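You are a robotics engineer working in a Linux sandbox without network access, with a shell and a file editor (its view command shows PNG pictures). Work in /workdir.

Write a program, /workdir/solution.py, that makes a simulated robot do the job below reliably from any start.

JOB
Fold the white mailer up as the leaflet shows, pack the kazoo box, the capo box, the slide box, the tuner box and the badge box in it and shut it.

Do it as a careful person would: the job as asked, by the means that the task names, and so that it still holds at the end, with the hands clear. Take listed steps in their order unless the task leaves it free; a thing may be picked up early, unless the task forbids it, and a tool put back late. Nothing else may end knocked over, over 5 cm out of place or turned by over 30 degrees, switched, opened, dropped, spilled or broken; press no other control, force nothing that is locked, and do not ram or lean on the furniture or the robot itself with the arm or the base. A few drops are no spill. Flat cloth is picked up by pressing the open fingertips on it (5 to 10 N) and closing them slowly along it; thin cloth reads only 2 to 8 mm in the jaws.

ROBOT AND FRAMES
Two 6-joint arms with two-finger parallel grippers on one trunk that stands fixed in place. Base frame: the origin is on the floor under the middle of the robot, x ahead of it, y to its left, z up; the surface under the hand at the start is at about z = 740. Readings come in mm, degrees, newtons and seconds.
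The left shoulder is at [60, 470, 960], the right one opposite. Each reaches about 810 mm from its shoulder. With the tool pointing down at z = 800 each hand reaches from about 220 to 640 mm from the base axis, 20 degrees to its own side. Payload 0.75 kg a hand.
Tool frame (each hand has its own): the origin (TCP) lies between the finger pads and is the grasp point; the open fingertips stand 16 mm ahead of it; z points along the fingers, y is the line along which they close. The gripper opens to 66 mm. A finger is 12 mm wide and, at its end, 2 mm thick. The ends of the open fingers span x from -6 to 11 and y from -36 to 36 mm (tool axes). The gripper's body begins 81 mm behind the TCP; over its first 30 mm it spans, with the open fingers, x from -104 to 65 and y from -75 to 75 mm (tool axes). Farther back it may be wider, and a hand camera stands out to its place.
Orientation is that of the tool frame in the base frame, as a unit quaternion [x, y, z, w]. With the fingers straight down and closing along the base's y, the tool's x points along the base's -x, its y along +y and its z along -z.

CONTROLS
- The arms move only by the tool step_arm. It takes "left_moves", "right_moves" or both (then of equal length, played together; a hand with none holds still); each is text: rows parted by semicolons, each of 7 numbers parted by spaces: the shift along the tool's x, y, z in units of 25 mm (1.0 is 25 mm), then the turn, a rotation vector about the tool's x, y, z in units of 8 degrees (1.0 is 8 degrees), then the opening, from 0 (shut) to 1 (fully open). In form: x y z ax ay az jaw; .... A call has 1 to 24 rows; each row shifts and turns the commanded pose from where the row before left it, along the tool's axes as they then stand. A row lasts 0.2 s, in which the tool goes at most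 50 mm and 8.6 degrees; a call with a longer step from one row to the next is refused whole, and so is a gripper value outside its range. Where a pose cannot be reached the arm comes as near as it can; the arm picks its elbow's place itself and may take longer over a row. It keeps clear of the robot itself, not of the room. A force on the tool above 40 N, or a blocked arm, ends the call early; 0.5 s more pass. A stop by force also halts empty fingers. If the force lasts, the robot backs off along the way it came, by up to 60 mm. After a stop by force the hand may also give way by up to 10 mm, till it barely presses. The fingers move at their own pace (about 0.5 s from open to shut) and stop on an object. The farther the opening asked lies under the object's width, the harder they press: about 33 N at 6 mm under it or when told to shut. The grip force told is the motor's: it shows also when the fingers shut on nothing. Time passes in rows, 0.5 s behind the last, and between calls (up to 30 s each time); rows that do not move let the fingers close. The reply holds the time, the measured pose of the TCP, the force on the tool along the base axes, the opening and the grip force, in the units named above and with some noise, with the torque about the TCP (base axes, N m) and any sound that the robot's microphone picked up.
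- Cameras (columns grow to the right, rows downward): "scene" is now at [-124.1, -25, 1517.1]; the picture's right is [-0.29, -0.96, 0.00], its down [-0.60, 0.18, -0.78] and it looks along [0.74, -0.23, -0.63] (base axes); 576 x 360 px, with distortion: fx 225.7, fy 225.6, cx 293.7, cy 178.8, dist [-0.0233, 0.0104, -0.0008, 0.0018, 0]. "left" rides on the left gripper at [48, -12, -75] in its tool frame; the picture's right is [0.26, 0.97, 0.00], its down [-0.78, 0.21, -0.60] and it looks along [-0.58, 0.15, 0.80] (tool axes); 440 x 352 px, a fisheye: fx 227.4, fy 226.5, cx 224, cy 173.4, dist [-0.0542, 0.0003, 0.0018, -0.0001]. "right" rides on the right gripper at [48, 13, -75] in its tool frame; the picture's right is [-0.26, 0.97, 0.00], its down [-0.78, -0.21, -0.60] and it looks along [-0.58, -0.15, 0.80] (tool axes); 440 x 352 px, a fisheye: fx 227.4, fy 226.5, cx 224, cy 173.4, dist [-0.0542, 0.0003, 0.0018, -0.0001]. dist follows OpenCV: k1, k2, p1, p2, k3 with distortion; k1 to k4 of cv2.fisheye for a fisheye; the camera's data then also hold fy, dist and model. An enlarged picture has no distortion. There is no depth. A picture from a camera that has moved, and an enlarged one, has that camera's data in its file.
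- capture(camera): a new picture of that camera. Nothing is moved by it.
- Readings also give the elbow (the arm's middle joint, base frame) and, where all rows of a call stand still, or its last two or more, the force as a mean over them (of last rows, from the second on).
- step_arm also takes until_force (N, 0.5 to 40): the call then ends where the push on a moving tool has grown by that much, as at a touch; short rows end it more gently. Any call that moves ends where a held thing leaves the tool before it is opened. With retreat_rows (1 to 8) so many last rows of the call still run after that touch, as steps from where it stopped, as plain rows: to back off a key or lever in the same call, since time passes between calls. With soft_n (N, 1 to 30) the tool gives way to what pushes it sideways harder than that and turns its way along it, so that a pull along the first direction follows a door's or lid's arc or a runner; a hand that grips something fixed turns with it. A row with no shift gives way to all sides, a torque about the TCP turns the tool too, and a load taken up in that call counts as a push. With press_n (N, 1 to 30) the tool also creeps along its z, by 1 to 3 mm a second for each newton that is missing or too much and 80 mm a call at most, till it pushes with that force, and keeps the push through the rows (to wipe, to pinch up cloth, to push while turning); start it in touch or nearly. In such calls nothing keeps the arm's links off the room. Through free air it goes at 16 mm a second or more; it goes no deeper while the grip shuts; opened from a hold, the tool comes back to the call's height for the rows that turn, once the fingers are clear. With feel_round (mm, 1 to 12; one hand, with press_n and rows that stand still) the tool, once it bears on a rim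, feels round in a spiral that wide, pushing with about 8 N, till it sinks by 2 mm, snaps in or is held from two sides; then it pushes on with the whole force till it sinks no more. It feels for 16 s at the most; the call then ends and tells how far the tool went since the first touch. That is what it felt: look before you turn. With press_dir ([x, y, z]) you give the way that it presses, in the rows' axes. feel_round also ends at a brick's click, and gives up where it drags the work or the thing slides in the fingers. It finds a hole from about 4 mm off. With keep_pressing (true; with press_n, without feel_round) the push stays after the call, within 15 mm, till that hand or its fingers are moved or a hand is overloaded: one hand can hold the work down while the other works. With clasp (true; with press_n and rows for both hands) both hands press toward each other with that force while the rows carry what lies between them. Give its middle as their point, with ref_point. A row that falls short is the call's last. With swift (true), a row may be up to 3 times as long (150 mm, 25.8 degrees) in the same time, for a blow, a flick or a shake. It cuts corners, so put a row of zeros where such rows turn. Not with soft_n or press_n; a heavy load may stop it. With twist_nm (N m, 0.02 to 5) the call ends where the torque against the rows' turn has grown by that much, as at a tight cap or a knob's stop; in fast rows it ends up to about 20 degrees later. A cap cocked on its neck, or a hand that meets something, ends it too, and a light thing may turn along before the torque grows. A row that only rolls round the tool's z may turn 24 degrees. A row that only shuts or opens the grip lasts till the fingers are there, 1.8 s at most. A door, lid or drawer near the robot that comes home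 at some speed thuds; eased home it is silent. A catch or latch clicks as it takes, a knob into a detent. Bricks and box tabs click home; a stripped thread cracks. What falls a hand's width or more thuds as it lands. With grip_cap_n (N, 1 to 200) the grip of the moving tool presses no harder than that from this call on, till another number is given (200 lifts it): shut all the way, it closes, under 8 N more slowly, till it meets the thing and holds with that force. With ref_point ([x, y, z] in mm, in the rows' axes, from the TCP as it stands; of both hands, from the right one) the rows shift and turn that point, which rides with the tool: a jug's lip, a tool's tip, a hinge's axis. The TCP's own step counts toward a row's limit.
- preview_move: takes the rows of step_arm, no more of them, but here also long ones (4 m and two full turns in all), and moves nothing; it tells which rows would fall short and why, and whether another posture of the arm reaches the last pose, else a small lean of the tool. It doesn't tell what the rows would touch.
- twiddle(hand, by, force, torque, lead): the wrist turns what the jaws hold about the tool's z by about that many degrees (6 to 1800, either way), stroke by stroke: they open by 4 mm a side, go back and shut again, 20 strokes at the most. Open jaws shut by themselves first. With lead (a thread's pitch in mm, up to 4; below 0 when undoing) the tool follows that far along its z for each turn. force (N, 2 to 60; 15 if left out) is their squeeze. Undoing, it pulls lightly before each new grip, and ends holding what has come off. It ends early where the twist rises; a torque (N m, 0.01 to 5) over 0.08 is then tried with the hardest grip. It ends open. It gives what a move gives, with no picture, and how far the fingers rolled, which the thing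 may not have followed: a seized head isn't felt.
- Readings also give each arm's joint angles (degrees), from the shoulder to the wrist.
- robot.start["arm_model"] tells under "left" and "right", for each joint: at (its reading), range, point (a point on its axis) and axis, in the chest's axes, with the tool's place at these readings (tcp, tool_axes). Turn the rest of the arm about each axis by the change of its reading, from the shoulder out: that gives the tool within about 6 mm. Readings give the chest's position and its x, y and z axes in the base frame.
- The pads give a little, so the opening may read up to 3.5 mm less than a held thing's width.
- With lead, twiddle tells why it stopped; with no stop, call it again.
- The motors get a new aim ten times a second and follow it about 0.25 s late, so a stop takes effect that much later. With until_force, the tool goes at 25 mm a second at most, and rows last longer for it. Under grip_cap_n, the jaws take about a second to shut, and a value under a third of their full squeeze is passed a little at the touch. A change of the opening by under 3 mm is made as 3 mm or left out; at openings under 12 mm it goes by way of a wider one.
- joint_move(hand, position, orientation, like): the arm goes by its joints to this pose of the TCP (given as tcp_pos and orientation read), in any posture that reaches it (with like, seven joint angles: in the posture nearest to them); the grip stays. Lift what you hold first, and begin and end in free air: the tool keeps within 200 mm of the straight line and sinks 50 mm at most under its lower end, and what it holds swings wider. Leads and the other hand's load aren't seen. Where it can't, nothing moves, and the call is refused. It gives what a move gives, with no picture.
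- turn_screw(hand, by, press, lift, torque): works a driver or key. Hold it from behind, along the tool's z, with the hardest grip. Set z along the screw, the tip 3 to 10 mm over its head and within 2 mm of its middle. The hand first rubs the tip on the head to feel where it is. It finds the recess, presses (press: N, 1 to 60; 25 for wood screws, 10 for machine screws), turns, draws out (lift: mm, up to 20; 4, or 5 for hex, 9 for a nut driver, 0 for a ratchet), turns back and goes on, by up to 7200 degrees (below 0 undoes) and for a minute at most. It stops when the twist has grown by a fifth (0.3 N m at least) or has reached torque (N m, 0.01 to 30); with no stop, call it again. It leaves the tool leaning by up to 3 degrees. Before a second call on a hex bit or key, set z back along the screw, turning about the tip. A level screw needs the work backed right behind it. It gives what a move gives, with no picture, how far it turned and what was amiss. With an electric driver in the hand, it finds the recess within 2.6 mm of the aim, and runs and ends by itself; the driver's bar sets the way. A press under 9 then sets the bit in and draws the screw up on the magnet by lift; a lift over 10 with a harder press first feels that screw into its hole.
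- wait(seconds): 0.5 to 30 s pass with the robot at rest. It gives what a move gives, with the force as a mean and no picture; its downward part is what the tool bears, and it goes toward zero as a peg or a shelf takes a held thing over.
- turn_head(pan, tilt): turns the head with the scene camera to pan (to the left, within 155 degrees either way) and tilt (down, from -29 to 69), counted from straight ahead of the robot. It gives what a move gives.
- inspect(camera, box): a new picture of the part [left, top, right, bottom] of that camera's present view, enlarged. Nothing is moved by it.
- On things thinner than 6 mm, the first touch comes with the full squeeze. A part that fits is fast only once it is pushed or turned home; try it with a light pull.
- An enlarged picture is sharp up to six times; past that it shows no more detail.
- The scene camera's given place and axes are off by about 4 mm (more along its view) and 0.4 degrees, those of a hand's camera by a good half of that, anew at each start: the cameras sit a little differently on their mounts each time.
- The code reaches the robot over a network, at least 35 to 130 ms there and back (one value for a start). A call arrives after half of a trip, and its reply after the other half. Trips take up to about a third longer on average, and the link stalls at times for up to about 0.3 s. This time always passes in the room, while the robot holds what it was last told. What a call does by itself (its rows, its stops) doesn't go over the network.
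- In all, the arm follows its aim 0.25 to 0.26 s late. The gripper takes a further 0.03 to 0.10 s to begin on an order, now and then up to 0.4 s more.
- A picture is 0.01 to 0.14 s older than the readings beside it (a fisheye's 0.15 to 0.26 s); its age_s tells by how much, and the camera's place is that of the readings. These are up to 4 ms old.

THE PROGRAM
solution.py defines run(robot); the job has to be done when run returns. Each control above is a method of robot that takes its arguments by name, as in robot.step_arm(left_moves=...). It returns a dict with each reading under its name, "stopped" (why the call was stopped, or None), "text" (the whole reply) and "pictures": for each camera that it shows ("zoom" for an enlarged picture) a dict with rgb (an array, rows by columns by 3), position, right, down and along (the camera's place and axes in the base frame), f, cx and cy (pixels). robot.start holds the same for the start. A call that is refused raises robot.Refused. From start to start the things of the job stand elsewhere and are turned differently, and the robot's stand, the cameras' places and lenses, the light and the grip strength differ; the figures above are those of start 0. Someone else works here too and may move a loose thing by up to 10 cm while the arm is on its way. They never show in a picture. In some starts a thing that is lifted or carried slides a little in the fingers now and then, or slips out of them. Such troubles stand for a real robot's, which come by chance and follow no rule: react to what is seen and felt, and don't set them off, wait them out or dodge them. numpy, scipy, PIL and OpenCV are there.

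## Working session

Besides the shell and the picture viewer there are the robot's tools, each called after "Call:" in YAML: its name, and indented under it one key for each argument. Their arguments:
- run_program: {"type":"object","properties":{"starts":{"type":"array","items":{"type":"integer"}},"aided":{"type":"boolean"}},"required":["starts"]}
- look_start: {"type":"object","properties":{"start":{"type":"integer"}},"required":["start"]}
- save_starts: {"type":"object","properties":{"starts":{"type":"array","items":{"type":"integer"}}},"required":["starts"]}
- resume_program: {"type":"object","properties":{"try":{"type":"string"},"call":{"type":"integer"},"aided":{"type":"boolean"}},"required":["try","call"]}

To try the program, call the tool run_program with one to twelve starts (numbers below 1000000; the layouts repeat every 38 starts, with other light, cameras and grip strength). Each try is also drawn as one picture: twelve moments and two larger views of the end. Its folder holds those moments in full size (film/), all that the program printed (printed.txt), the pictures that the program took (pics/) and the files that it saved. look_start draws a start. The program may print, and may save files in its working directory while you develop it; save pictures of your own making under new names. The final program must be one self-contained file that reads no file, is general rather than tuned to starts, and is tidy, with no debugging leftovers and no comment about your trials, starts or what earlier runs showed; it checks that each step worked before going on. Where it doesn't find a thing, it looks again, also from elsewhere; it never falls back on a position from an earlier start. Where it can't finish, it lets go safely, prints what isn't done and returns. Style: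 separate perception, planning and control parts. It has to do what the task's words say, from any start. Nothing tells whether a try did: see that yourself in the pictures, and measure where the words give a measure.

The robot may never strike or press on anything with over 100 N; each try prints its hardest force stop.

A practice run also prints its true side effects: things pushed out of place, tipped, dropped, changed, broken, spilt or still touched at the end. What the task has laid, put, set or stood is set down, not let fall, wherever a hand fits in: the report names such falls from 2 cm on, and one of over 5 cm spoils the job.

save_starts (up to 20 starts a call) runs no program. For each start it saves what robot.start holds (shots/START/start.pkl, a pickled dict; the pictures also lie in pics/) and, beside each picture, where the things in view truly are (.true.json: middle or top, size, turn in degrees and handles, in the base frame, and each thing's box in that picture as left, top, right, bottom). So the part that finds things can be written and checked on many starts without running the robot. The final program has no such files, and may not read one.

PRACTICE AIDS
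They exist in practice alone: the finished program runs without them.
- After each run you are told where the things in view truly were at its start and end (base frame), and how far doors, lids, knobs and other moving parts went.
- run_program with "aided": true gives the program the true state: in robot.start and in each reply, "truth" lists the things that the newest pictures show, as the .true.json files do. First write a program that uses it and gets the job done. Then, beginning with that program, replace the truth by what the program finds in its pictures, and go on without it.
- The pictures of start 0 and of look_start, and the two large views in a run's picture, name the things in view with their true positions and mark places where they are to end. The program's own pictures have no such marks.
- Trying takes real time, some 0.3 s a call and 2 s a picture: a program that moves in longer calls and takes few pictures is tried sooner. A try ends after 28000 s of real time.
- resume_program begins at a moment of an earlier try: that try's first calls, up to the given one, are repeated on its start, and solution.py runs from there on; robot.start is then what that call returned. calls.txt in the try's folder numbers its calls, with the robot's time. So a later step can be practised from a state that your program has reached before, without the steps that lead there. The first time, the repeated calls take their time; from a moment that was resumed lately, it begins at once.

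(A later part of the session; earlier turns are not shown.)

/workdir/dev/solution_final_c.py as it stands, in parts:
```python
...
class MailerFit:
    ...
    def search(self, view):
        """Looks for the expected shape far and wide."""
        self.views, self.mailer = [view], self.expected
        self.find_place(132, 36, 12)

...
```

View /workdir/view/a.png

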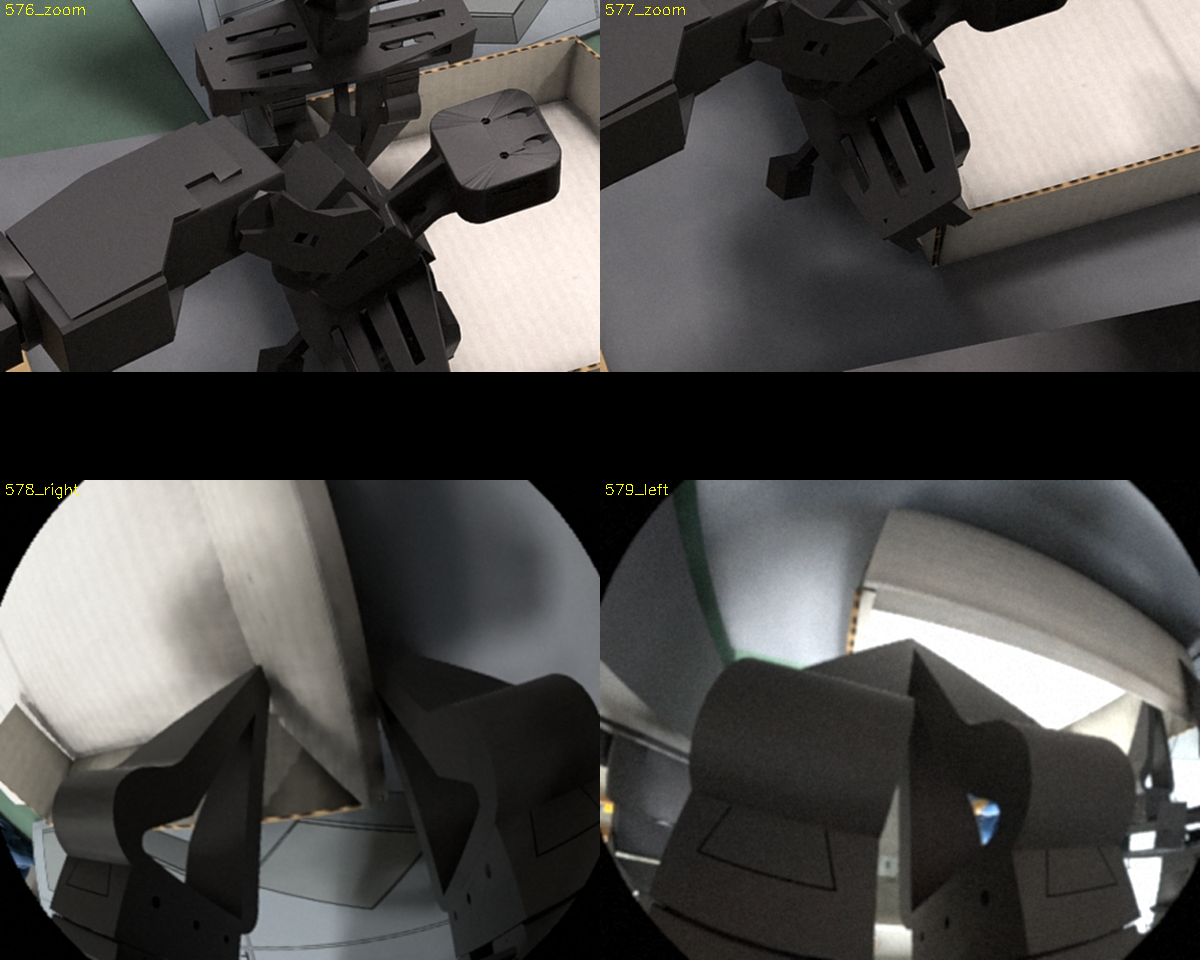

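```bash
cd /workdir; python3 - <<'E'
import glob,re
for f in sorted(glob.glob('runs/1[0-3]*/notes.txt')):
    if int(f[5:8])<112: continue
    L=open(f).read().split('\n'); out=[]
    for i,l in enumerate(L):
        if l.startswith('tuck_in'):
            n=int(re.search(r'@(\d+)',l).group(1)); r='-'
            for k in L[i+1:i+8]:
                if k.startswith('heard'): r=int(k.split()[1])-n; break
                if k[:1].isalpha(): break
            out.append(r)
    if out and len(out)<5: print(f[5:8]+':'+f.split('start')[1].split('/')[0],out,end=' ')
E
echo; grep -n "def pointing" -A8 src/a_geometry.py src/b_arms.py | cut -d- -f3- | head -14; sed -n '/^class TopPress/,/^class Clamp/p' src/e2_strokes.py
```

```text
115:81 [18] 115:97 [18] 124:76 [18] 124:77 [16] 124:82 [23] 124:97 [18] 132:120 [27] 132:127 [27] 132:44 [15] 133:158 ['-'] 134:158 ['-'] 
src/b_arms.py:98:def pointing(point, along, closing, part=TIP):
    """The tool pose that puts a part of the hand at a point, with given finger and closing directions."""
    along = unit(along)
    closing = unit(closing - along * np.dot(closing, along))
    R = np.stack([np.cross(closing, along), closing, along], 1)
    return frame(R, point - R @ part)


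def fingertip(side, opening):
class TopPress(Stroke):
    """The shut fingertips press on top of the double wall, which drives its tabs home in their slots."""
    variants = [(along, lean, sign) for lean in (0, 8) for along in (0, 40, -40) for sign in (1, -1)]

    def at(self, z):
        along, lean, sign = self.variant
        return self.base @ hinge_frame('front wall') @ pointing(np.array([7, along, z]), leaning(lean, -X), sign * Y)

    def keys(self):
        return [self.at(120), self.at(52)]


class Clamp(Stroke):
```

```bash
cd /workdir; ls; wc -l src/*.py solution.py; cmp solution.py dev/solution_final_c.py && echo same
```

```text
dev
pics
runs
shots
solution.py
src
start0
tools
view
   146 src/a_geometry.py
   147 src/b_arms.py
   174 src/c_mailer.py
   319 src/d1_pictures.py
   294 src/d2_tracking.py
   121 src/d3_boxes.py
   128 src/e1_room.py
   471 src/e2_strokes.py
   220 src/e3_stations.py
   155 src/e4_packing.py
   190 src/f_control.py
   187 src/g1_job.py
   359 src/g2_folding.py
   171 src/g3_packing.py
    99 src/g4_run.py
   178 src/z_dev.py
   172 src/zz_exp.py
  3209 solution.py
  6740 total
same
```

```bash
cd /workdir; cat src/g2_folding.py
```

```text
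# ======================================================================================================
# The job: folding and closing the mailer
# ======================================================================================================

class Folding(Workshop):
    """The steps that work on the card. Each ends with a look, and raises Setback if it achieved nothing."""

    def __init__(self, robot):
        super().__init__(robot)
        self.finished, self.latch_presses, self.lid_presses = set(), 0, 0
        self.extra_strokes = dict.fromkeys(CREASES, 0)

    def bound(self, stroke):
        return stroke.bind(self.kinematics(), self.room, self.mailer.pose)

    def confirm(self, name, at_least):
        if self.mailer.angles[name] < at_least:
            raise Setback(f'the {name} stands at {self.mailer.angles[name]:.0f} degrees only')

    # ---- moving the whole mailer

    def move_mailer(self, move):
        self.park(LEFT)
        (self.drag if isinstance(move.stroke, Drag) else self.carry)(move.stroke)
        self.expect(place=move.place, slack=25)
        self.look_well()

    def drag(self, stroke):
        rig, first, last = self.rig, stroke.stations[0], stroke.stations[-1]
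        self.reach(RIGHT, stroke.at(first, 80), 0)
        rig.line(RIGHT, stroke.at(first, 10))
        rig.settle(RIGHT)
        rig.line(RIGHT, stroke.at(first, 1), step=4)
        rig.bear(RIGHT, 9)
        rig.grip(RIGHT, 0, rows=2)
        rig.line(RIGHT, *[stroke.at(moved, 1) for moved in stroke.stations], step=6)
        rig.bear(RIGHT, 0)
        rig.line(RIGHT, stroke.at(last, 80))

    def take_wall(self, stroke, opening):
        self.reach(RIGHT, shift(z=65) @ stroke.at(), opening)
        self.rig.line(RIGHT, shift(z=30) @ stroke.at())
        self.rig.settle(RIGHT)
        self.rig.line(RIGHT, stroke.at(), step=8)
        self.rig.grip(RIGHT, 0, FULL_SQUEEZE, rows=6)

    def carry(self, stroke):
        rig = self.rig
        self.take_wall(stroke, 44)
        rig.line(RIGHT, *[stroke.at(moved=moved) for moved in stroke.stations], angle=3)
        rig.settle(RIGHT)
        rig.grip(RIGHT, 36)
        rig.line(RIGHT, shift(z=65) @ stroke.at(moved=stroke.stations[-1]))

    # ---- side walls, wings and tuck flap

    def fold(self, name):
        """One stroke of the straddling fingers, which leaves the panel some degrees higher."""
        rig, crease, angle = self.rig, CREASES[name], self.mailer.angles[name]
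        self.extra_strokes[name] += angle >= crease.enough
        self.park(LEFT)
        stroke = self.bound(Straddle(crease, angle))
        press = self.land(stroke, 28 if stroke.flat else 23 if stroke.lifting else 19)
        path = stroke.clear_path()
        if stroke.lifting:
            rig.bear(RIGHT, press, stroke.pad(FULL_OPENING - 5), (7 if stroke.flat else 5) * stroke.inward())
            rig.grip(RIGHT, 45, crease.squeeze, rows=3 if crease.squeeze > 8 else 7)
        with contextlib.suppress(Setback):
            rig.follow(RIGHT, [stroke.at(*step) for step in path], path[:, 1] - (12 if stroke.lifting else 1),
                       grip_cap_n=crease.squeeze if stroke.lifting else 30)
        for push in (0.5 * press, 2, 0):
            with contextlib.suppress(Setback):
                rig.bear(RIGHT, push, stroke.pad(FULL_OPENING))
                back = stroke.way_back(path, rig.goal(RIGHT), rig.opening(RIGHT))
                rig.follow(RIGHT, [stroke.at(*step) for step in back], back[:, 1])
                break
        rig.bear(RIGHT, 0)
        rig.line(RIGHT, stroke.at(5, z=6, back=2), stroke.at(5, z=100, back=4), opening=FULL_OPENING)
        self.expect({name: self.mailer.angles[name] + crease.gain(angle)})
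        self.look_well()
        if name.startswith('far') and norm((rig.goal(RIGHT) - stroke.at())[:3, 3]) < 130:
            self.look_from_hand(name, angle)
        self.confirm(name, min(angle + 2, crease.enough))

    def land(self, stroke, force):
        """Sets the fingers down astride the panel and pins the card with the inner one. Returns the push for that."""
        rig = self.rig
        lean, back = stroke.LANDING_LEAN if stroke.flat else 0, 0 if stroke.lifting else 10
        self.reach(RIGHT, stroke.at(lean, z=95, back=back), FULL_OPENING)
        rig.line(RIGHT, stroke.at(lean, z=stroke.edge(stroke.angle)[1] + (18 if stroke.flat else 12), back=back))
        rig.settle(RIGHT)
        if not stroke.lifting:
            rig.line(RIGHT, stroke.at(z=9, back=back), stroke.at(z=9), step=5)
        rig.line(RIGHT, shift(z=2.5) @ (stroke.on_outer_finger(lean) if stroke.flat else stroke.at()), step=4)
        rise, push = rig.touch_down(RIGHT, force, stroke.pad(FULL_OPENING))
        if abs(rise) > 8:
            raise Setback('the fingers did not come down where the table should be')
        stroke.base = shift(z=2.5 + rise) @ stroke.base
        if stroke.flat:
            stroke.start_at(self.level(stroke))
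        return push

    def level(self, stroke):
        """Rocks the hand on its outer finger till the inner one bears and the outer one begins to rise."""
        pads, heights = stroke.pad(FULL_OPENING) * [[1, 1, 1], [1, -1, 1]], []
        for lean in span(stroke.LANDING_LEAN, 3, 0.5):
            self.rig.follow(RIGHT, [stroke.on_outer_finger(lean)])
            inner, outer = apply(self.rig.pose(RIGHT), pads)[:, 2]
            if len(heights) > 1 and outer > np.median(heights[-3:]) + 0.25 and inner - outer < CARD + 1.5:
                break
            heights.append(outer)
        return lean

    # ---- ears

    def fold_ear(self, name):
        rig = self.rig
        self.park(LEFT)
        stroke = self.bound(EarRoll(*name.split()[:2], self.mailer.angles))
        rest = rest_angle(stroke.OVERBEND)
        self.reach(RIGHT, stroke.at(stroke.angle, -55), 30)
        rig.line(RIGHT, stroke.at(stroke.angle, -14))
        rig.settle(RIGHT)
        rig.line(RIGHT, stroke.at(stroke.angle), step=8)
        rig.grip(RIGHT, 0, 15, rows=5)
        swing = np.r_[span(stroke.angle, stroke.OVERBEND, 4), span(stroke.OVERBEND, rest, 6)]
        rig.follow(RIGHT, [stroke.at(angle) for angle in swing])
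        rig.grip(RIGHT, 24)
        rig.line(RIGHT, stroke.at(rest, -55), step=10)
        self.expect({name: rest - 6})
        self.look_well()
        self.confirm(name, EAR_FOLDED)

    # ---- the double front wall

    def roll_front_wall(self):
        rig = self.rig
        task = task_for('front wall', self.mailer.angles)
        way = task.ways[task.way_merits(self.kinematics(), self.room, self.mailer.place[None]).argmax()]
        grip, roll, tuck = (self.bound(stroke) for stroke in way)
        self.travel(LEFT, roll.at(*roll.approach[0]), 0)
        self.take_wall(grip, 53)
        shares = np.linspace(0, 1, int(roll.tipping / 1.5) + 1)
        rig.follow(RIGHT, [grip.at(moved=roll.moved(share, 0)) for share in shares])
        rig.line(LEFT, *[roll.at(*step) for step in roll.approach[1:]])
        rig.settle(LEFT)
        for steps in (roll.approach[-1:] + roll.onset, roll.onset[-1:] + roll.lift):
            steps = roll.fine_steps(steps)
            rig.follow_both({LEFT: [roll.at(*step) for step in steps],
                             RIGHT: [grip.at(moved=roll.moved(*step[2:])) for step in steps]})
            rig.bear(RIGHT, 8)
        slid = roll.moved(0, 1)
        self.expect({'front wall': 80}, place_of(grip.base @ slid), 10)
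        self.look()
        if self.mailer.angles['front wall'] < 30:
            raise Setback('the fingers did not get under the front wall')
        rig.line(RIGHT, grip.at(92, moved=slid @ shift(x=-4)), step=1.5, angle=1.5)
        with contextlib.suppress(Setback):
            for (inward, down), steps in roll.turn_in:
                rig.bear(LEFT, down, sideways=inward * roll.inward())
                rig.line(LEFT, *[roll.at(*step) for step in steps], step=3)
        rig.bear(LEFT, 11)
        rig.grip(LEFT, 0, rows=1)
        rig.bear(RIGHT, 0)
        rig.grip(RIGHT, 46)
        rig.line(RIGHT, grip.at(92, -70, slid))
        self.expect({**AGENDA['front wall'], 'wall top': 72, 'inner wall': 20}, slack=10)
        self.look()
        self.tuck_in(tuck, [roll.at(*step) for step in roll.LEAVE])

    def tuck_in(self, stroke, way_out):
        """Takes the inner wall over from the left hand, which then leaves, and draws it against the front wall."""
        rig = self.rig
        stroke.rebase(self.mailer.pose)
        self.travel(RIGHT, stroke.at(*stroke.HOVER[0]), stroke.HOVER[0][3])
        self.expect(slack=12)
        self.look()
        self.confirm('front wall', 64)
        stroke.rebase(self.mailer.pose)
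        rig.line(RIGHT, *[stroke.at(*step) for step in stroke.HOVER[1:]], step=10)
        rig.settle(RIGHT)
        rig.bear(RIGHT, 5)
        rig.follow(RIGHT, *stroke.path(stroke.LAND), grip_cap_n=FULL_SQUEEZE)
        rig.bear(LEFT, 0)
        rig.line(LEFT, *way_out, step=10)
        rig.follow(RIGHT, *stroke.path(stroke.DRAW))
        rig.grip(RIGHT, 0, rows=4)
        rig.bear(RIGHT, 0)
        if not 4 < rig.opening(RIGHT) < 30:
            raise Setback('the inner wall has slipped away')
        for _ in range(4):
            if rig.clicks < TABS:
                self.enter_tabs(stroke)
        rig.line(RIGHT, stroke.astride(12, 14), opening=30)
        rig.line(RIGHT, stroke.astride(20, 14), opening=FULL_OPENING)
        rig.grip(RIGHT, FULL_OPENING, rows=2)
        rig.line(RIGHT, stroke.astride(20, 100))
        self.park(LEFT)
        self.expect(AGENDA['latch' if rig.clicks >= TABS else 'front wall'], slack=10)
        self.look_well()
        self.confirm('front wall', 80)

    def enter_tabs(self, stroke):
        """Leans the hand on the lightly held double wall, which rubs the inner wall's tabs down into their slots."""
        rig = self.rig
        rig.line(RIGHT, stroke.astride(12, 14), opening=30)
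        rig.line(RIGHT, stroke.astride(10, 11), step=2)
        rig.settle(RIGHT)
        rig.grip(RIGHT, 0, FULL_SQUEEZE, rows=6)
        rig.follow(RIGHT, [stroke.wedged(lean) for lean in (0, 0, 0, *span(0, 20, 2))], grip_cap_n=8)

    def latch(self):
        rig, stroke = self.rig, self.bound(TopPress())
        self.park(LEFT)
        self.reach(RIGHT, stroke.at(120), 0)
        rig.line(RIGHT, stroke.at(68))
        rig.settle(RIGHT)
        rig.line(RIGHT, stroke.at(58), step=3)
        rig.touch_down(RIGHT, 30, TIP)
        rig.grip(RIGHT, 0, rows=2)
        rig.bear(RIGHT, 0)
        rig.line(RIGHT, stroke.at(120))
        self.latch_presses += 1
        self.expect(slack=4)
        self.look_well()
        self.confirm('front wall', 80)

    # ---- back wall and lid

    def raise_back_wall(self):
        """With the tray held down, sets the back ears square and creases the back wall against them."""
        rig = self.rig
        clamp = self.bound(Clamp())
        self.park(RIGHT)
        self.reach(LEFT, clamp.at(-70, 30), 34)
        rig.line(LEFT, clamp.at(-12, 10))
        rig.settle(LEFT)
        rig.line(LEFT, clamp.at(20), step=6)
        rig.grip(LEFT, 0, FULL_SQUEEZE, rows=5)
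        rig.bear(LEFT, 12)
        rig.grip(LEFT, 0, rows=2)
        self.expect(slack=5)
        self.look()
        for side in SIDES:
            if self.mailer.angles[f'{side} back ear'] < EAR_SQUARE:
                self.flatten_ear(side)
        self.lift_lid()
        rig.bear(LEFT, 0)
        rig.grip(LEFT, 22)
        rig.line(LEFT, clamp.at(-25, 35), clamp.at(-40, 120))
        self.park(LEFT, RIGHT)
        self.expect(slack=5)
        self.look_well()
        self.confirm('back wall', BACK_WALL_CREASED)

    def flatten_ear(self, side):
        rig = self.rig
        stroke = self.bound(EarFlatten(side, self.mailer.angles[f'{side} back ear']))
        self.travel(RIGHT, stroke.at(stroke.angle - 16, 70), 0)
        rig.line(RIGHT, stroke.at(stroke.angle - 16), step=10)
        rig.settle(RIGHT)
        sweep = np.r_[span(stroke.angle - 10, stroke.OVERBEND, 8), span(stroke.OVERBEND, 85, 12)]
        rig.follow(RIGHT, [stroke.at(angle) for angle in sweep] + [stroke.at(85, up) for up in (10, 25, 45, 70)])
        self.expect({stroke.name: 90})

    def lift_lid(self):
        rig = self.rig
        stroke = self.bound(LidLift(self.mailer.angles))
        self.travel(RIGHT, stroke.at(stroke.start, -55), 34)
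        rig.line(RIGHT, stroke.at(stroke.start, -12), step=10)
        rig.settle(RIGHT)
        rig.line(RIGHT, stroke.at(stroke.start), step=8)
        rig.grip(RIGHT, 0, 15, rows=5)
        for first, last in ((stroke.start, 45), (45, 80), (80, stroke.TOP)):
            rig.follow(RIGHT, [stroke.at(angle) for angle in span(first, last, 2.5)])
            rig.settle(RIGHT, 1)
        rig.follow(RIGHT, [stroke.at(angle) for angle in span(stroke.TOP, stroke.RELEASE, 3)])
        rig.grip(RIGHT, 27)
        rig.line(RIGHT, stroke.at(stroke.RELEASE, -50), step=10)
        self.expect({'back wall': 30, 'lid': 0, 'flap': stroke.flap - 4})

    def close_lid(self):
        """Takes up the closing at the stage that the lid is found in."""
        push, tuck, angles = self.bound(LidPush()), self.bound(FlapTuck()), self.mailer.angles
        if angles['lid'] < LID_STUCK:
            self.swing_lid(push, tuck)
            self.tuck_flap(push, tuck)
        else:
            self.park(RIGHT)
            self.reach(LEFT, tuck.point(-150, 110), 0)
            if not self.mailer.flap_is_in():
                return self.reopen_lid(tuck)
        self.press_lid(tuck)

    def swing_lid(self, push, tuck):
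        """Brings the lid most of the way over, and ends with the tray between the two hands."""
        rig = self.rig
        approach, sweep = push.plan(self.mailer.angles['back wall'], self.mailer.angles['lid'])
        self.travel(LEFT, tuck.point(-150, 110), 0)
        self.reach(RIGHT, approach[0], 0)
        rig.line(LEFT, tuck.point(-108, 30), step=10)
        rig.settle(LEFT)
        rig.line(LEFT, tuck.point(-94, 30), step=4)
        rig.line(RIGHT, *approach[1:])
        rig.settle(RIGHT)
        self.expect({'back wall': 52, 'lid': 45}, slack=6)
        for part in sweep:
            rig.line(RIGHT, *part, step=8, angle=4)
            rig.settle(RIGHT, 1)
        openings = span(0, FULL_OPENING, 8)
        rig.follow(RIGHT, [push.at(*push.LOWER[-1], opening=opening) for opening in openings], openings)
        rig.line(RIGHT, *[shift(*back * push.base[:3, 1]) @ push.astride(60) for back in (5, -5)], step=4, angle=3)
        push.felt_at(rig.pose(RIGHT))
        tuck.felt_at(rig.pose(LEFT))
        rig.line(RIGHT, push.astride(60))
        self.expect({'back wall': 90, 'lid': 60}, slack=6)
        self.look()
        if self.mailer.lid_gap() > 39:
            raise Setback('the lid has not come over')

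    def tuck_flap(self, push, tuck):
        rig, (lid, flap, distance) = self.rig, tuck.STEER[0]
        first = min(self.mailer.angles['flap'], 75) - 10
        rig.line(LEFT, tuck.point(-150, 50), tuck.at(lid, first, 70, 30), tuck.at(lid, first, distance, 12), step=10)
        rig.settle(LEFT)
        rig.line(LEFT, *[tuck.at(lid, angle, distance) for angle in span(first, flap, 15)], step=3)
        rig.settle(LEFT, 1)
        self.expect({'back wall': 52, 'lid': 45}, slack=8)
        for step in tuck.STEER[1:]:
            rig.lines({RIGHT: push.astride(step[0] + 4), LEFT: tuck.at(*step)}, 2.5)
        rig.line(LEFT, tuck.point(-115, 85), tuck.point(-105, 112), step=10)

    def press_lid(self, tuck):
        """Presses the lid level, and again when the back wall is free: as that springs back, the lid rises."""
        rig, height = self.rig, LID_TOP - 0.5 - 3 * min(self.lid_presses, 3)
        self.lid_presses += 1
        rig.line(LEFT, tuck.point(-58, 108), step=10)
        rig.settle(LEFT, 1)
        for _ in range(2):
            rig.line(LEFT, tuck.point(-58, height), step=3)
            rig.grip(LEFT, 0, rows=2)
            rig.line(LEFT, tuck.point(-58, 80))
            if rig.goal(RIGHT)[2, 3] < TABLE + 120:
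                rig.line(RIGHT, shift(z=70) @ rig.goal(RIGHT) @ shift(z=-12))
        rig.line(LEFT, tuck.point(-70, 130))
        self.park(LEFT, RIGHT)
        self.expect(AGENDA['lid'], slack=8)
        self.look_well()
        if not self.mailer.is_shut():
            raise Setback('the lid is not shut')

    def reopen_lid(self, tuck):
        """Lifts the lid by a tuck flap that has stayed outside."""
        rig = self.rig
        rig.line(LEFT, tuck.point(-175, 45), tuck.point(-135, 24), tuck.point(-100, 24), step=8)
        rig.line(LEFT, tuck.point(-98, 90), tuck.point(-70, 150), tuck.point(-50, 175), tuck.point(-150, 175), step=6)
        self.park(LEFT)
        self.expect({'back wall': 52, 'lid': 48}, slack=15)
        self.look_well()
```

```bash
cd /workdir; cat src/e2_strokes.py | sed -n 1,330p
```

```text
# ======================================================================================================
# Planning: the strokes of the hands, in the mailer's frame
# ======================================================================================================

AMPLE = 12.0        # leeway beyond which a place or variant is no better
LID_CREASED = 20


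def leaning(angle, toward):
    """A finger direction that is turned from straight down toward a level direction."""
    return toward * sind(angle) - Z * cosd(angle)


class Stroke:
    """One hand's way of doing one thing to the mailer. It has variants, of which the first are preferred."""
    hand, variants = RIGHT, [1, -1]
    base, variant, arm = np.eye(4), None, None

    def keys(self):
        """Poses that outline the stroke."""
        raise NotImplementedError

    def merits(self, arms, room, poses):
        """The leeway of each variant for each pose of the mailer."""
        self.base, paths = np.eye(4), []
        for self.variant in self.variants:
            paths.append(self.keys())
        paths = np.array(paths)
        grazing = apply(paths, HAND_CORNERS)[..., 2].min((1, 2)) < 2
        leeway = in_batches(lambda some: ease(arms[self.hand], room, some[:, None, None] @ paths), poses, 200)
        return np.minimum(leeway, AMPLE) - 100 * grazing - 0.4 * np.arange(len(paths)) / 2

    def bind(self, arms, room, pose):
        """Picks the best variant, and from now on gives poses in the base frame."""
        merits = self.merits(arms, room, pose[None])[0]
        self.base, self.variant, self.arm = pose, self.variants[merits.argmax()], arms[self.hand]
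        return self


class Straddle(Stroke):
    """One finger pins the card inside a hinge while the other takes the panel by its edge and folds it.

    A low panel is lifted by leaning the hand with the edge stuck to the outer finger; a steep one is pushed over.
    The path is a list of (lean, opening). In a section across the hinge, u runs inward from it.
    """
    variants = [(sign, roll) for roll in (0, 8, -8, 16, -16, 24, -24) for sign in (1, -1)]
    FLAT, STEEP, LANDING_LEAN = 7, 43, -6.5

    def __init__(self, crease, angle):
        self.hinge, self.length, self.angle = hinge_frame(crease.panel), crease.length, angle
        self.flat, self.lifting = angle < self.FLAT, angle < self.STEEP
        if self.flat:
            self.variants = self.variants[:6]
        self.pin = min(64 + self.edge(angle)[0], self.length + 9)
        if self.lifting:
            self.pin = min(self.pin - 2.5, 14)
            self.path = self.lifting_path(33 if self.flat else 52)
        else:
            self.path = self.pushing_path(crease.overbend)

    def edge(self, angle, face=-1):
        """The section point of the panel's free edge, on its outer (-1) or inner (1) face."""
        return np.array([-self.length * cosd(angle) + face * CARD / 2 * sind(angle),
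                         CARD / 2 + self.length * sind(angle) + face * CARD / 2 * cosd(angle)])

    def lifting_path(self, last_lean):
        lean = np.arange(0, last_lean + 0.1, 1.5)
        height = max(self.length * sind(self.angle) - CARD, 0)
        u, z = self.pin + height * sind(lean), CARD / 2 + height * cosd(lean)
        along = z * sind(lean) - u * cosd(lean)
        opening = np.sqrt(np.maximum(along ** 2 - u ** 2 - z ** 2 + self.length ** 2, 0)) - along - 0.087 * height
        return list(zip(lean, np.minimum(opening, FULL_OPENING)))

    def pushing_path(self, last_angle):
        path, pin, radius = [], np.array([self.pin, CARD]), min(0.62 * self.length, 0.75 * self.pin)

        def from_finger(point, lean):
            return (point - pin) @ [-cosd(lean), sind(lean)], (point - pin) @ [sind(lean), cosd(lean)]

        def gap(angle, lean):
            across, up = from_finger(self.edge(angle, 1), lean)
            return across + 0.087 * up

        for angle in np.arange(self.angle, last_angle + 0.1, 3.0):
            outward = -np.array([sind(angle), cosd(angle)])
            touch = np.array([-radius * cosd(angle), CARD / 2 + radius * sind(angle)]) + CARD / 2 * outward - pin
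            lean = np.clip(min((angle - max(self.angle, 60)) * 0.8, atand(touch[1], -touch[0])), 0, 46)
            while angle > 120 and gap(angle, lean) < 2 and lean < 46:
                lean += 0.5
            if angle > 120 and gap(angle, lean) < 0:
                break
            across, up = from_finger(self.edge(angle), lean)
            opening = across - 0.087 * max(up, 0) if angle - lean < 95 else (
                (CARD / 2 - outward @ [self.pin, CARD / 2]) / (outward @ [-cosd(lean), sind(lean)]))
            path.append((lean, min(opening, FULL_OPENING)))
        return path

    def pad(self, opening):
        """The part of the inner finger that bears on the card."""
        sign, roll = self.variant
        return fingertip(sign, opening) - 6 * np.sign(roll) * X

    def at(self, lean=0.0, opening=FULL_OPENING, z=1.0, back=0.0):
        sign, roll = self.variant
        R = pointing(np.zeros(3), leaning(lean, -X), sign * X)[:3, :3] @ spin(1, roll)
        return self.base @ self.hinge @ frame(R, np.array([self.pin - back, 0, z]) - R @ self.pad(opening))

    def inward(self):
        return (self.base @ self.hinge)[:3, 0]

    def on_outer_finger(self, lean):
        return self.at(lean, z=max(-2 - FULL_OPENING * sind(lean), 1))

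    def start_at(self, lean):
        """Makes the path begin at the lean at which both fingers were felt to bear."""
        self.path = [(a + lean + 1.5, opening) for a, opening in self.path]

    def clear_path(self):
        """The path, as far as the arm can follow it and the gripper's body stays off the table."""
        poses = np.array([self.at(*step) for step in self.path])
        clear = apply(poses, HAND_CORNERS)[..., 2].min(1) > TABLE + 5
        clear &= joint_leeway(joint_path(self.arm, poses)) > -1
        clear[:4] = True
        path = np.array(self.path)[np.logical_and.accumulate(clear)]
        return path if self.lifting else self.gradual([(0, FULL_OPENING), *path])

    def way_back(self, path, pose, opening):
        """From where the hand has got to on the path, to the open hand nearly upright."""
        lean = atand(-self.inward() @ pose[:3, 2], -pose[2, 2])
        if self.lifting:
            steps = [(lean, d) for d in np.arange(min(opening, 65), FULL_OPENING, 3)]
            steps += [(a, FULL_OPENING) for a in np.arange(lean, 5, -5)]
        else:
            steps = [(lean, opening)] + [(a, d) for a, d in path[::-2] if d > opening]
        return self.gradual([(min(a, 45 + d / 8), d) for a, d in steps + [(steps[-1][0], FULL_OPENING)]])

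    @staticmethod
    def gradual(steps):
        """More steps where the jaws would move faster than the arm can make up for."""
        pieces = [np.linspace(a, b, int(abs(a[1] - b[1]) / 3.5) + 2)[1:] for a, b in zip(steps, steps[1:])]
        return np.vstack([steps[0], *pieces])

    def merits(self, arms, room, poses):
        """Close to the shoulder the joints' friction takes up much of the push that a flat panel needs."""
        reach = norm((poses @ self.hinge)[:, :2, 3] - SHOULDER[RIGHT][:2])[:, None]
        return np.minimum(super().merits(arms, room, poses), (reach - 240) / 10 if self.flat else AMPLE)

    def keys(self):
        steps = [step for step in self.path if step[0] < 47]
        first = self.LANDING_LEAN if self.flat else 0
        some = [steps[i] for i in (len(steps) // 3, 2 * len(steps) // 3, -1)]
        return [self.at(first, z=85), self.at(first, z=4)] + [self.at(*step) for step in some]


class EarRoll(Stroke):
    """Pinches an ear from above and swings it far in, past where it is to rest."""
    OVERBEND, RADIUS, DEPTH, WALL = 158, 42, 13, 83

    def __init__(self, side, end, angles):
        self.name, self.wall = f'{side} {end} ear', f'{side} wall'
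        self.side, self.end = SIDES[side], -1 if end == 'front' else 1
        self.angle = angles[self.name]
        held = np.array([self.side * (156.8 - self.DEPTH / 2), self.end * (EAR_Y + self.RADIUS), CARD / 2])
        assumed = {**angles, self.wall: self.WALL}
        drawn = apply(folded(self.name, angles), held) - apply(folded(self.name, assumed), held)
        self.drawn = shift(*drawn[:2])

    def at(self, angle, depth=DEPTH):
        point = np.array([self.side * (156.8 - depth), self.end * (EAR_Y + self.RADIUS), CARD / 2])
        return (self.base @ self.drawn @ folded(self.name, {self.wall: self.WALL, self.name: angle})
                @ pointing(point, -self.side * X, self.variant * Z))

    def keys(self):
        return [self.at(self.angle, -50)] + [self.at(a) for a in np.linspace(self.angle, self.OVERBEND, 5)]


class WallGrip(Stroke):
    """Pinches a side wall from above, to hold or to move the whole mailer."""
    variants = [(sign, lean) for lean in (0, 15, -15, 30, -30) for sign in (1, -1)]
    DEPTH = 23

    def __init__(self, side, y, angle, stations, last_angle=None):
        self.name, self.side, self.y, self.angle = f'{side} wall', SIDES[side], y, angle
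        self.stations, self.last_angle = stations, last_angle or angle

    def at(self, angle=None, depth=DEPTH, moved=np.eye(4)):
        sign, lean = self.variant
        point = np.array([self.side * (SIDE_X + SIDE_LENGTH - depth), self.y, CARD / 2])
        return (self.base @ moved @ folded(self.name, {self.name: self.angle if angle is None else angle})
                @ pointing(point, -self.side * X * cosd(lean) - Y * sind(lean), sign * Z))

    def keeps_off(self, card):
        """Drops the variants in which the hand's body would touch the card, and tells whether any are left."""
        clear = []
        for self.variant in self.variants:
            if (card.query(apply(self.at(), HAND_SPHERES[:, :3]))[0] > HAND_SPHERES[:, 3]).all():
                clear.append(self.variant)
        self.variants = clear
        return bool(clear)

    def keys(self):
        last = self.at(self.last_angle, moved=self.stations[-1])
        return [shift(z=65) @ self.at(), *(self.at(moved=moved) for moved in self.stations), last, shift(z=65) @ last]


class Drag(Stroke):
    """Slides the flat blank with shut fingertips pressed on its base."""
    variants = [(heading, lean) for lean in (0, 25, -25) for heading in (0, 90, 180, 270)]

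    def __init__(self, stations):
        self.stations = stations

    def at(self, moved, z):
        heading, lean = self.variant
        R = spin(2, heading)
        return self.base @ moved @ pointing(np.array([0, 70, z]), leaning(lean, R @ X), R @ Y)

    def keys(self):
        above = [self.at(self.stations[0], 80), self.at(self.stations[-1], 80)]
        return above + [self.at(moved, 4) for moved in self.stations]


class FrontRoll(Stroke):
    """The shut left fingers get under the blank's end, lift the front wall and push the inner wall over it.

    They push close to the top of the wall, so that the first of the two hinges there is creased the more. The right
    hand tips the tray up to let them under, and may then slide it toward the left arm.
    Steps are (u, z, share of the tipping, share of the slide); turn_in pairs pushes (inward, down) with steps.
    """
    hand, variants = LEFT, [1]
    ALONG, LEAN, HEADROOM, RADIUS = 85, 33, 42, 26
    LEAVE = [(10, 66, 0, 1), (-20, 72, 0, 1), (-60, 110, 0, 1)]

    def __init__(self, wall, curl, slide):
        self.slide, self.sprung_back = slide, curl > 40
        end_u, end_z = self.on_card(wall, curl, ROLL_LENGTH)
        rise = 0 if self.sprung_back else max(self.HEADROOM - end_z, 0)
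        self.tipping = atand(rise, self.ALONG + SIDE_X)
        if self.sprung_back:
            radius = np.interp(curl, [90, 110], [self.RADIUS, 14])
            u, z = self.on_card(wall, curl, radius)
            self.approach = [(-120, 120, 0, 0), (u - 22, z + 20, 0, 0)]
            self.onset = [(u - 3, z + 2, 0, 0)]
            self.lift = [(*self.on_card(wall + share * (90 - wall), curl, radius), 0, share)
                         for share in (0.25, 0.5, 0.75, 1)]
            self.turn_in = [((6, 9), [(*self.on_card(90, np.clip(curl, 65, 85), radius - 2), 0, 1)])]
        else:
            z = end_z + rise - self.HEADROOM + 6
            self.approach = [(-140, 110, 1, 0), (-140, max(z, 40), 1, 0), (end_u - 4, z, 1, 0)]
            self.onset = [(end_u + 10, z, 1, 0), (end_u + 10 + rise / 8, z + 2, 0, 0)]
            self.lift = self.arc(min(atand(z, -end_u - 10) + 8, 72), 82)
            self.turn_in = [((8, 4), [self.over(angle) for angle in (0, 20, 42)]),
                            ((4, 9), [self.over(angle) for angle in (54, 66)])]

    @staticmethod
    def on_card(wall, curl, distance):
        """The point at a distance beyond the top of the front wall."""
        return (-FRONT_HEIGHT * cosd(wall) - distance * cosd(wall + curl),
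                CARD / 2 + FRONT_HEIGHT * sind(wall) + distance * sind(wall + curl))

    @staticmethod
    def arc(first, last):
        angle = span(first, last, 10)
        radius = np.interp(angle, [12, 26, 45, 60, 82], [90, 87, 83, 80, 77])
        share = np.interp(angle, [max(first, 30), last], [0, 1])
        return list(zip(-radius * cosd(angle), CARD / 2 + radius * sind(angle), 0 * share, share))

    def over(self, angle):
        """A step on a small circle round the top of the upright wall."""
        return *self.on_card(90, angle, self.RADIUS), 0, 1

    def inward(self):
        return self.base[:3, 1]

    def fine_steps(self, steps):
        scale = [1, 1, 3.7 * self.tipping, self.slide]
        return np.vstack([np.linspace(a, b, int(norm(np.subtract(a, b) * scale) / 5) + 2)[1:]
                          for a, b in zip(steps, steps[1:])])

    def moved(self, tipped, slid):
        """What the right hand does to the tray."""
        return shift(-SIDE_X, -self.slide * slid) @ frame(spin(1, -self.tipping * tipped)) @ shift(SIDE_X)

    def at(self, u, z, _, slid):
        return (self.base @ self.moved(0, slid) @ hinge_frame('front wall')
                @ pointing(np.array([u, -self.ALONG, z]), leaning(self.LEAN, X), Y))

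    def keys(self):
        return [self.at(*step) for step in self.approach + self.lift[1::2] + [steps[-1] for _, steps in self.turn_in]]


class TuckIn(Stroke):
    """Straddles the front wall and draws the inner wall down against it, while the outer finger backs the wall up.

    Steps are (u, z, lean, opening).
    """
    variants = [-1]
    ALONG = -73
    HOVER = [(60, 125, 15, 62), (34, 104, 3, 62), (37, 78, 3, 62)]
    LAND = [(37, 78, 3, 62), (37, 54, 3, 58), (35, 44, 2, 46), (32, 34, 1, 38), (29, 25, 0, 32)]
    DRAW = [(29, 25, 0, 32), (22, 16, 0, 25), (9, 12, 0, 9)]

    def __init__(self, roll):
        self.moved, self.left_hand = roll.moved(0, 1), roll.at(*roll.over(70))

    def merits(self, arms, room, poses):
        """The forearm has to keep clear of the left hand, which still holds the wall."""
        leeway = super().merits(arms, room, poses)
        centres, radii = arm_spheres(RIGHT, arms[RIGHT].joints(poses @ self.at(*self.LAND[-1])), 0)
        left = apply(tool_pose(LEFT, arms[LEFT].joints(poses @ self.left_hand)), HAND_SPHERES[:, :3])
        forearm = slice(-len(FOREARM_SPHERES), None)
        gaps = norm(centres[:, forearm, None] - left[:, None]) - radii[forearm, None] - HAND_SPHERES[:, 3]
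        return np.fmin(leeway, gaps.min((1, 2))[:, None] - 38)

    def at(self, u, z, lean, opening):
        return self.base @ self.moved @ hinge_frame('front wall') @ pointing(
            np.array([u, -self.ALONG, z]), leaning(lean, -X), self.variant * X, fingertip(self.variant, opening))

    def rebase(self, pose):
        self.base, self.moved = pose, np.eye(4)

    def astride(self, u, z):
        return self.at(u, z, 0, -1)

    def path(self, steps):
        """The poses and openings for one row after the other."""
        steps = np.vstack([np.linspace(a, b, 5)[1:] for a, b in zip(steps, steps[1:])])
        return [self.at(*step) for step in steps], steps[:, 3]

    def wedged(self, lean):
```

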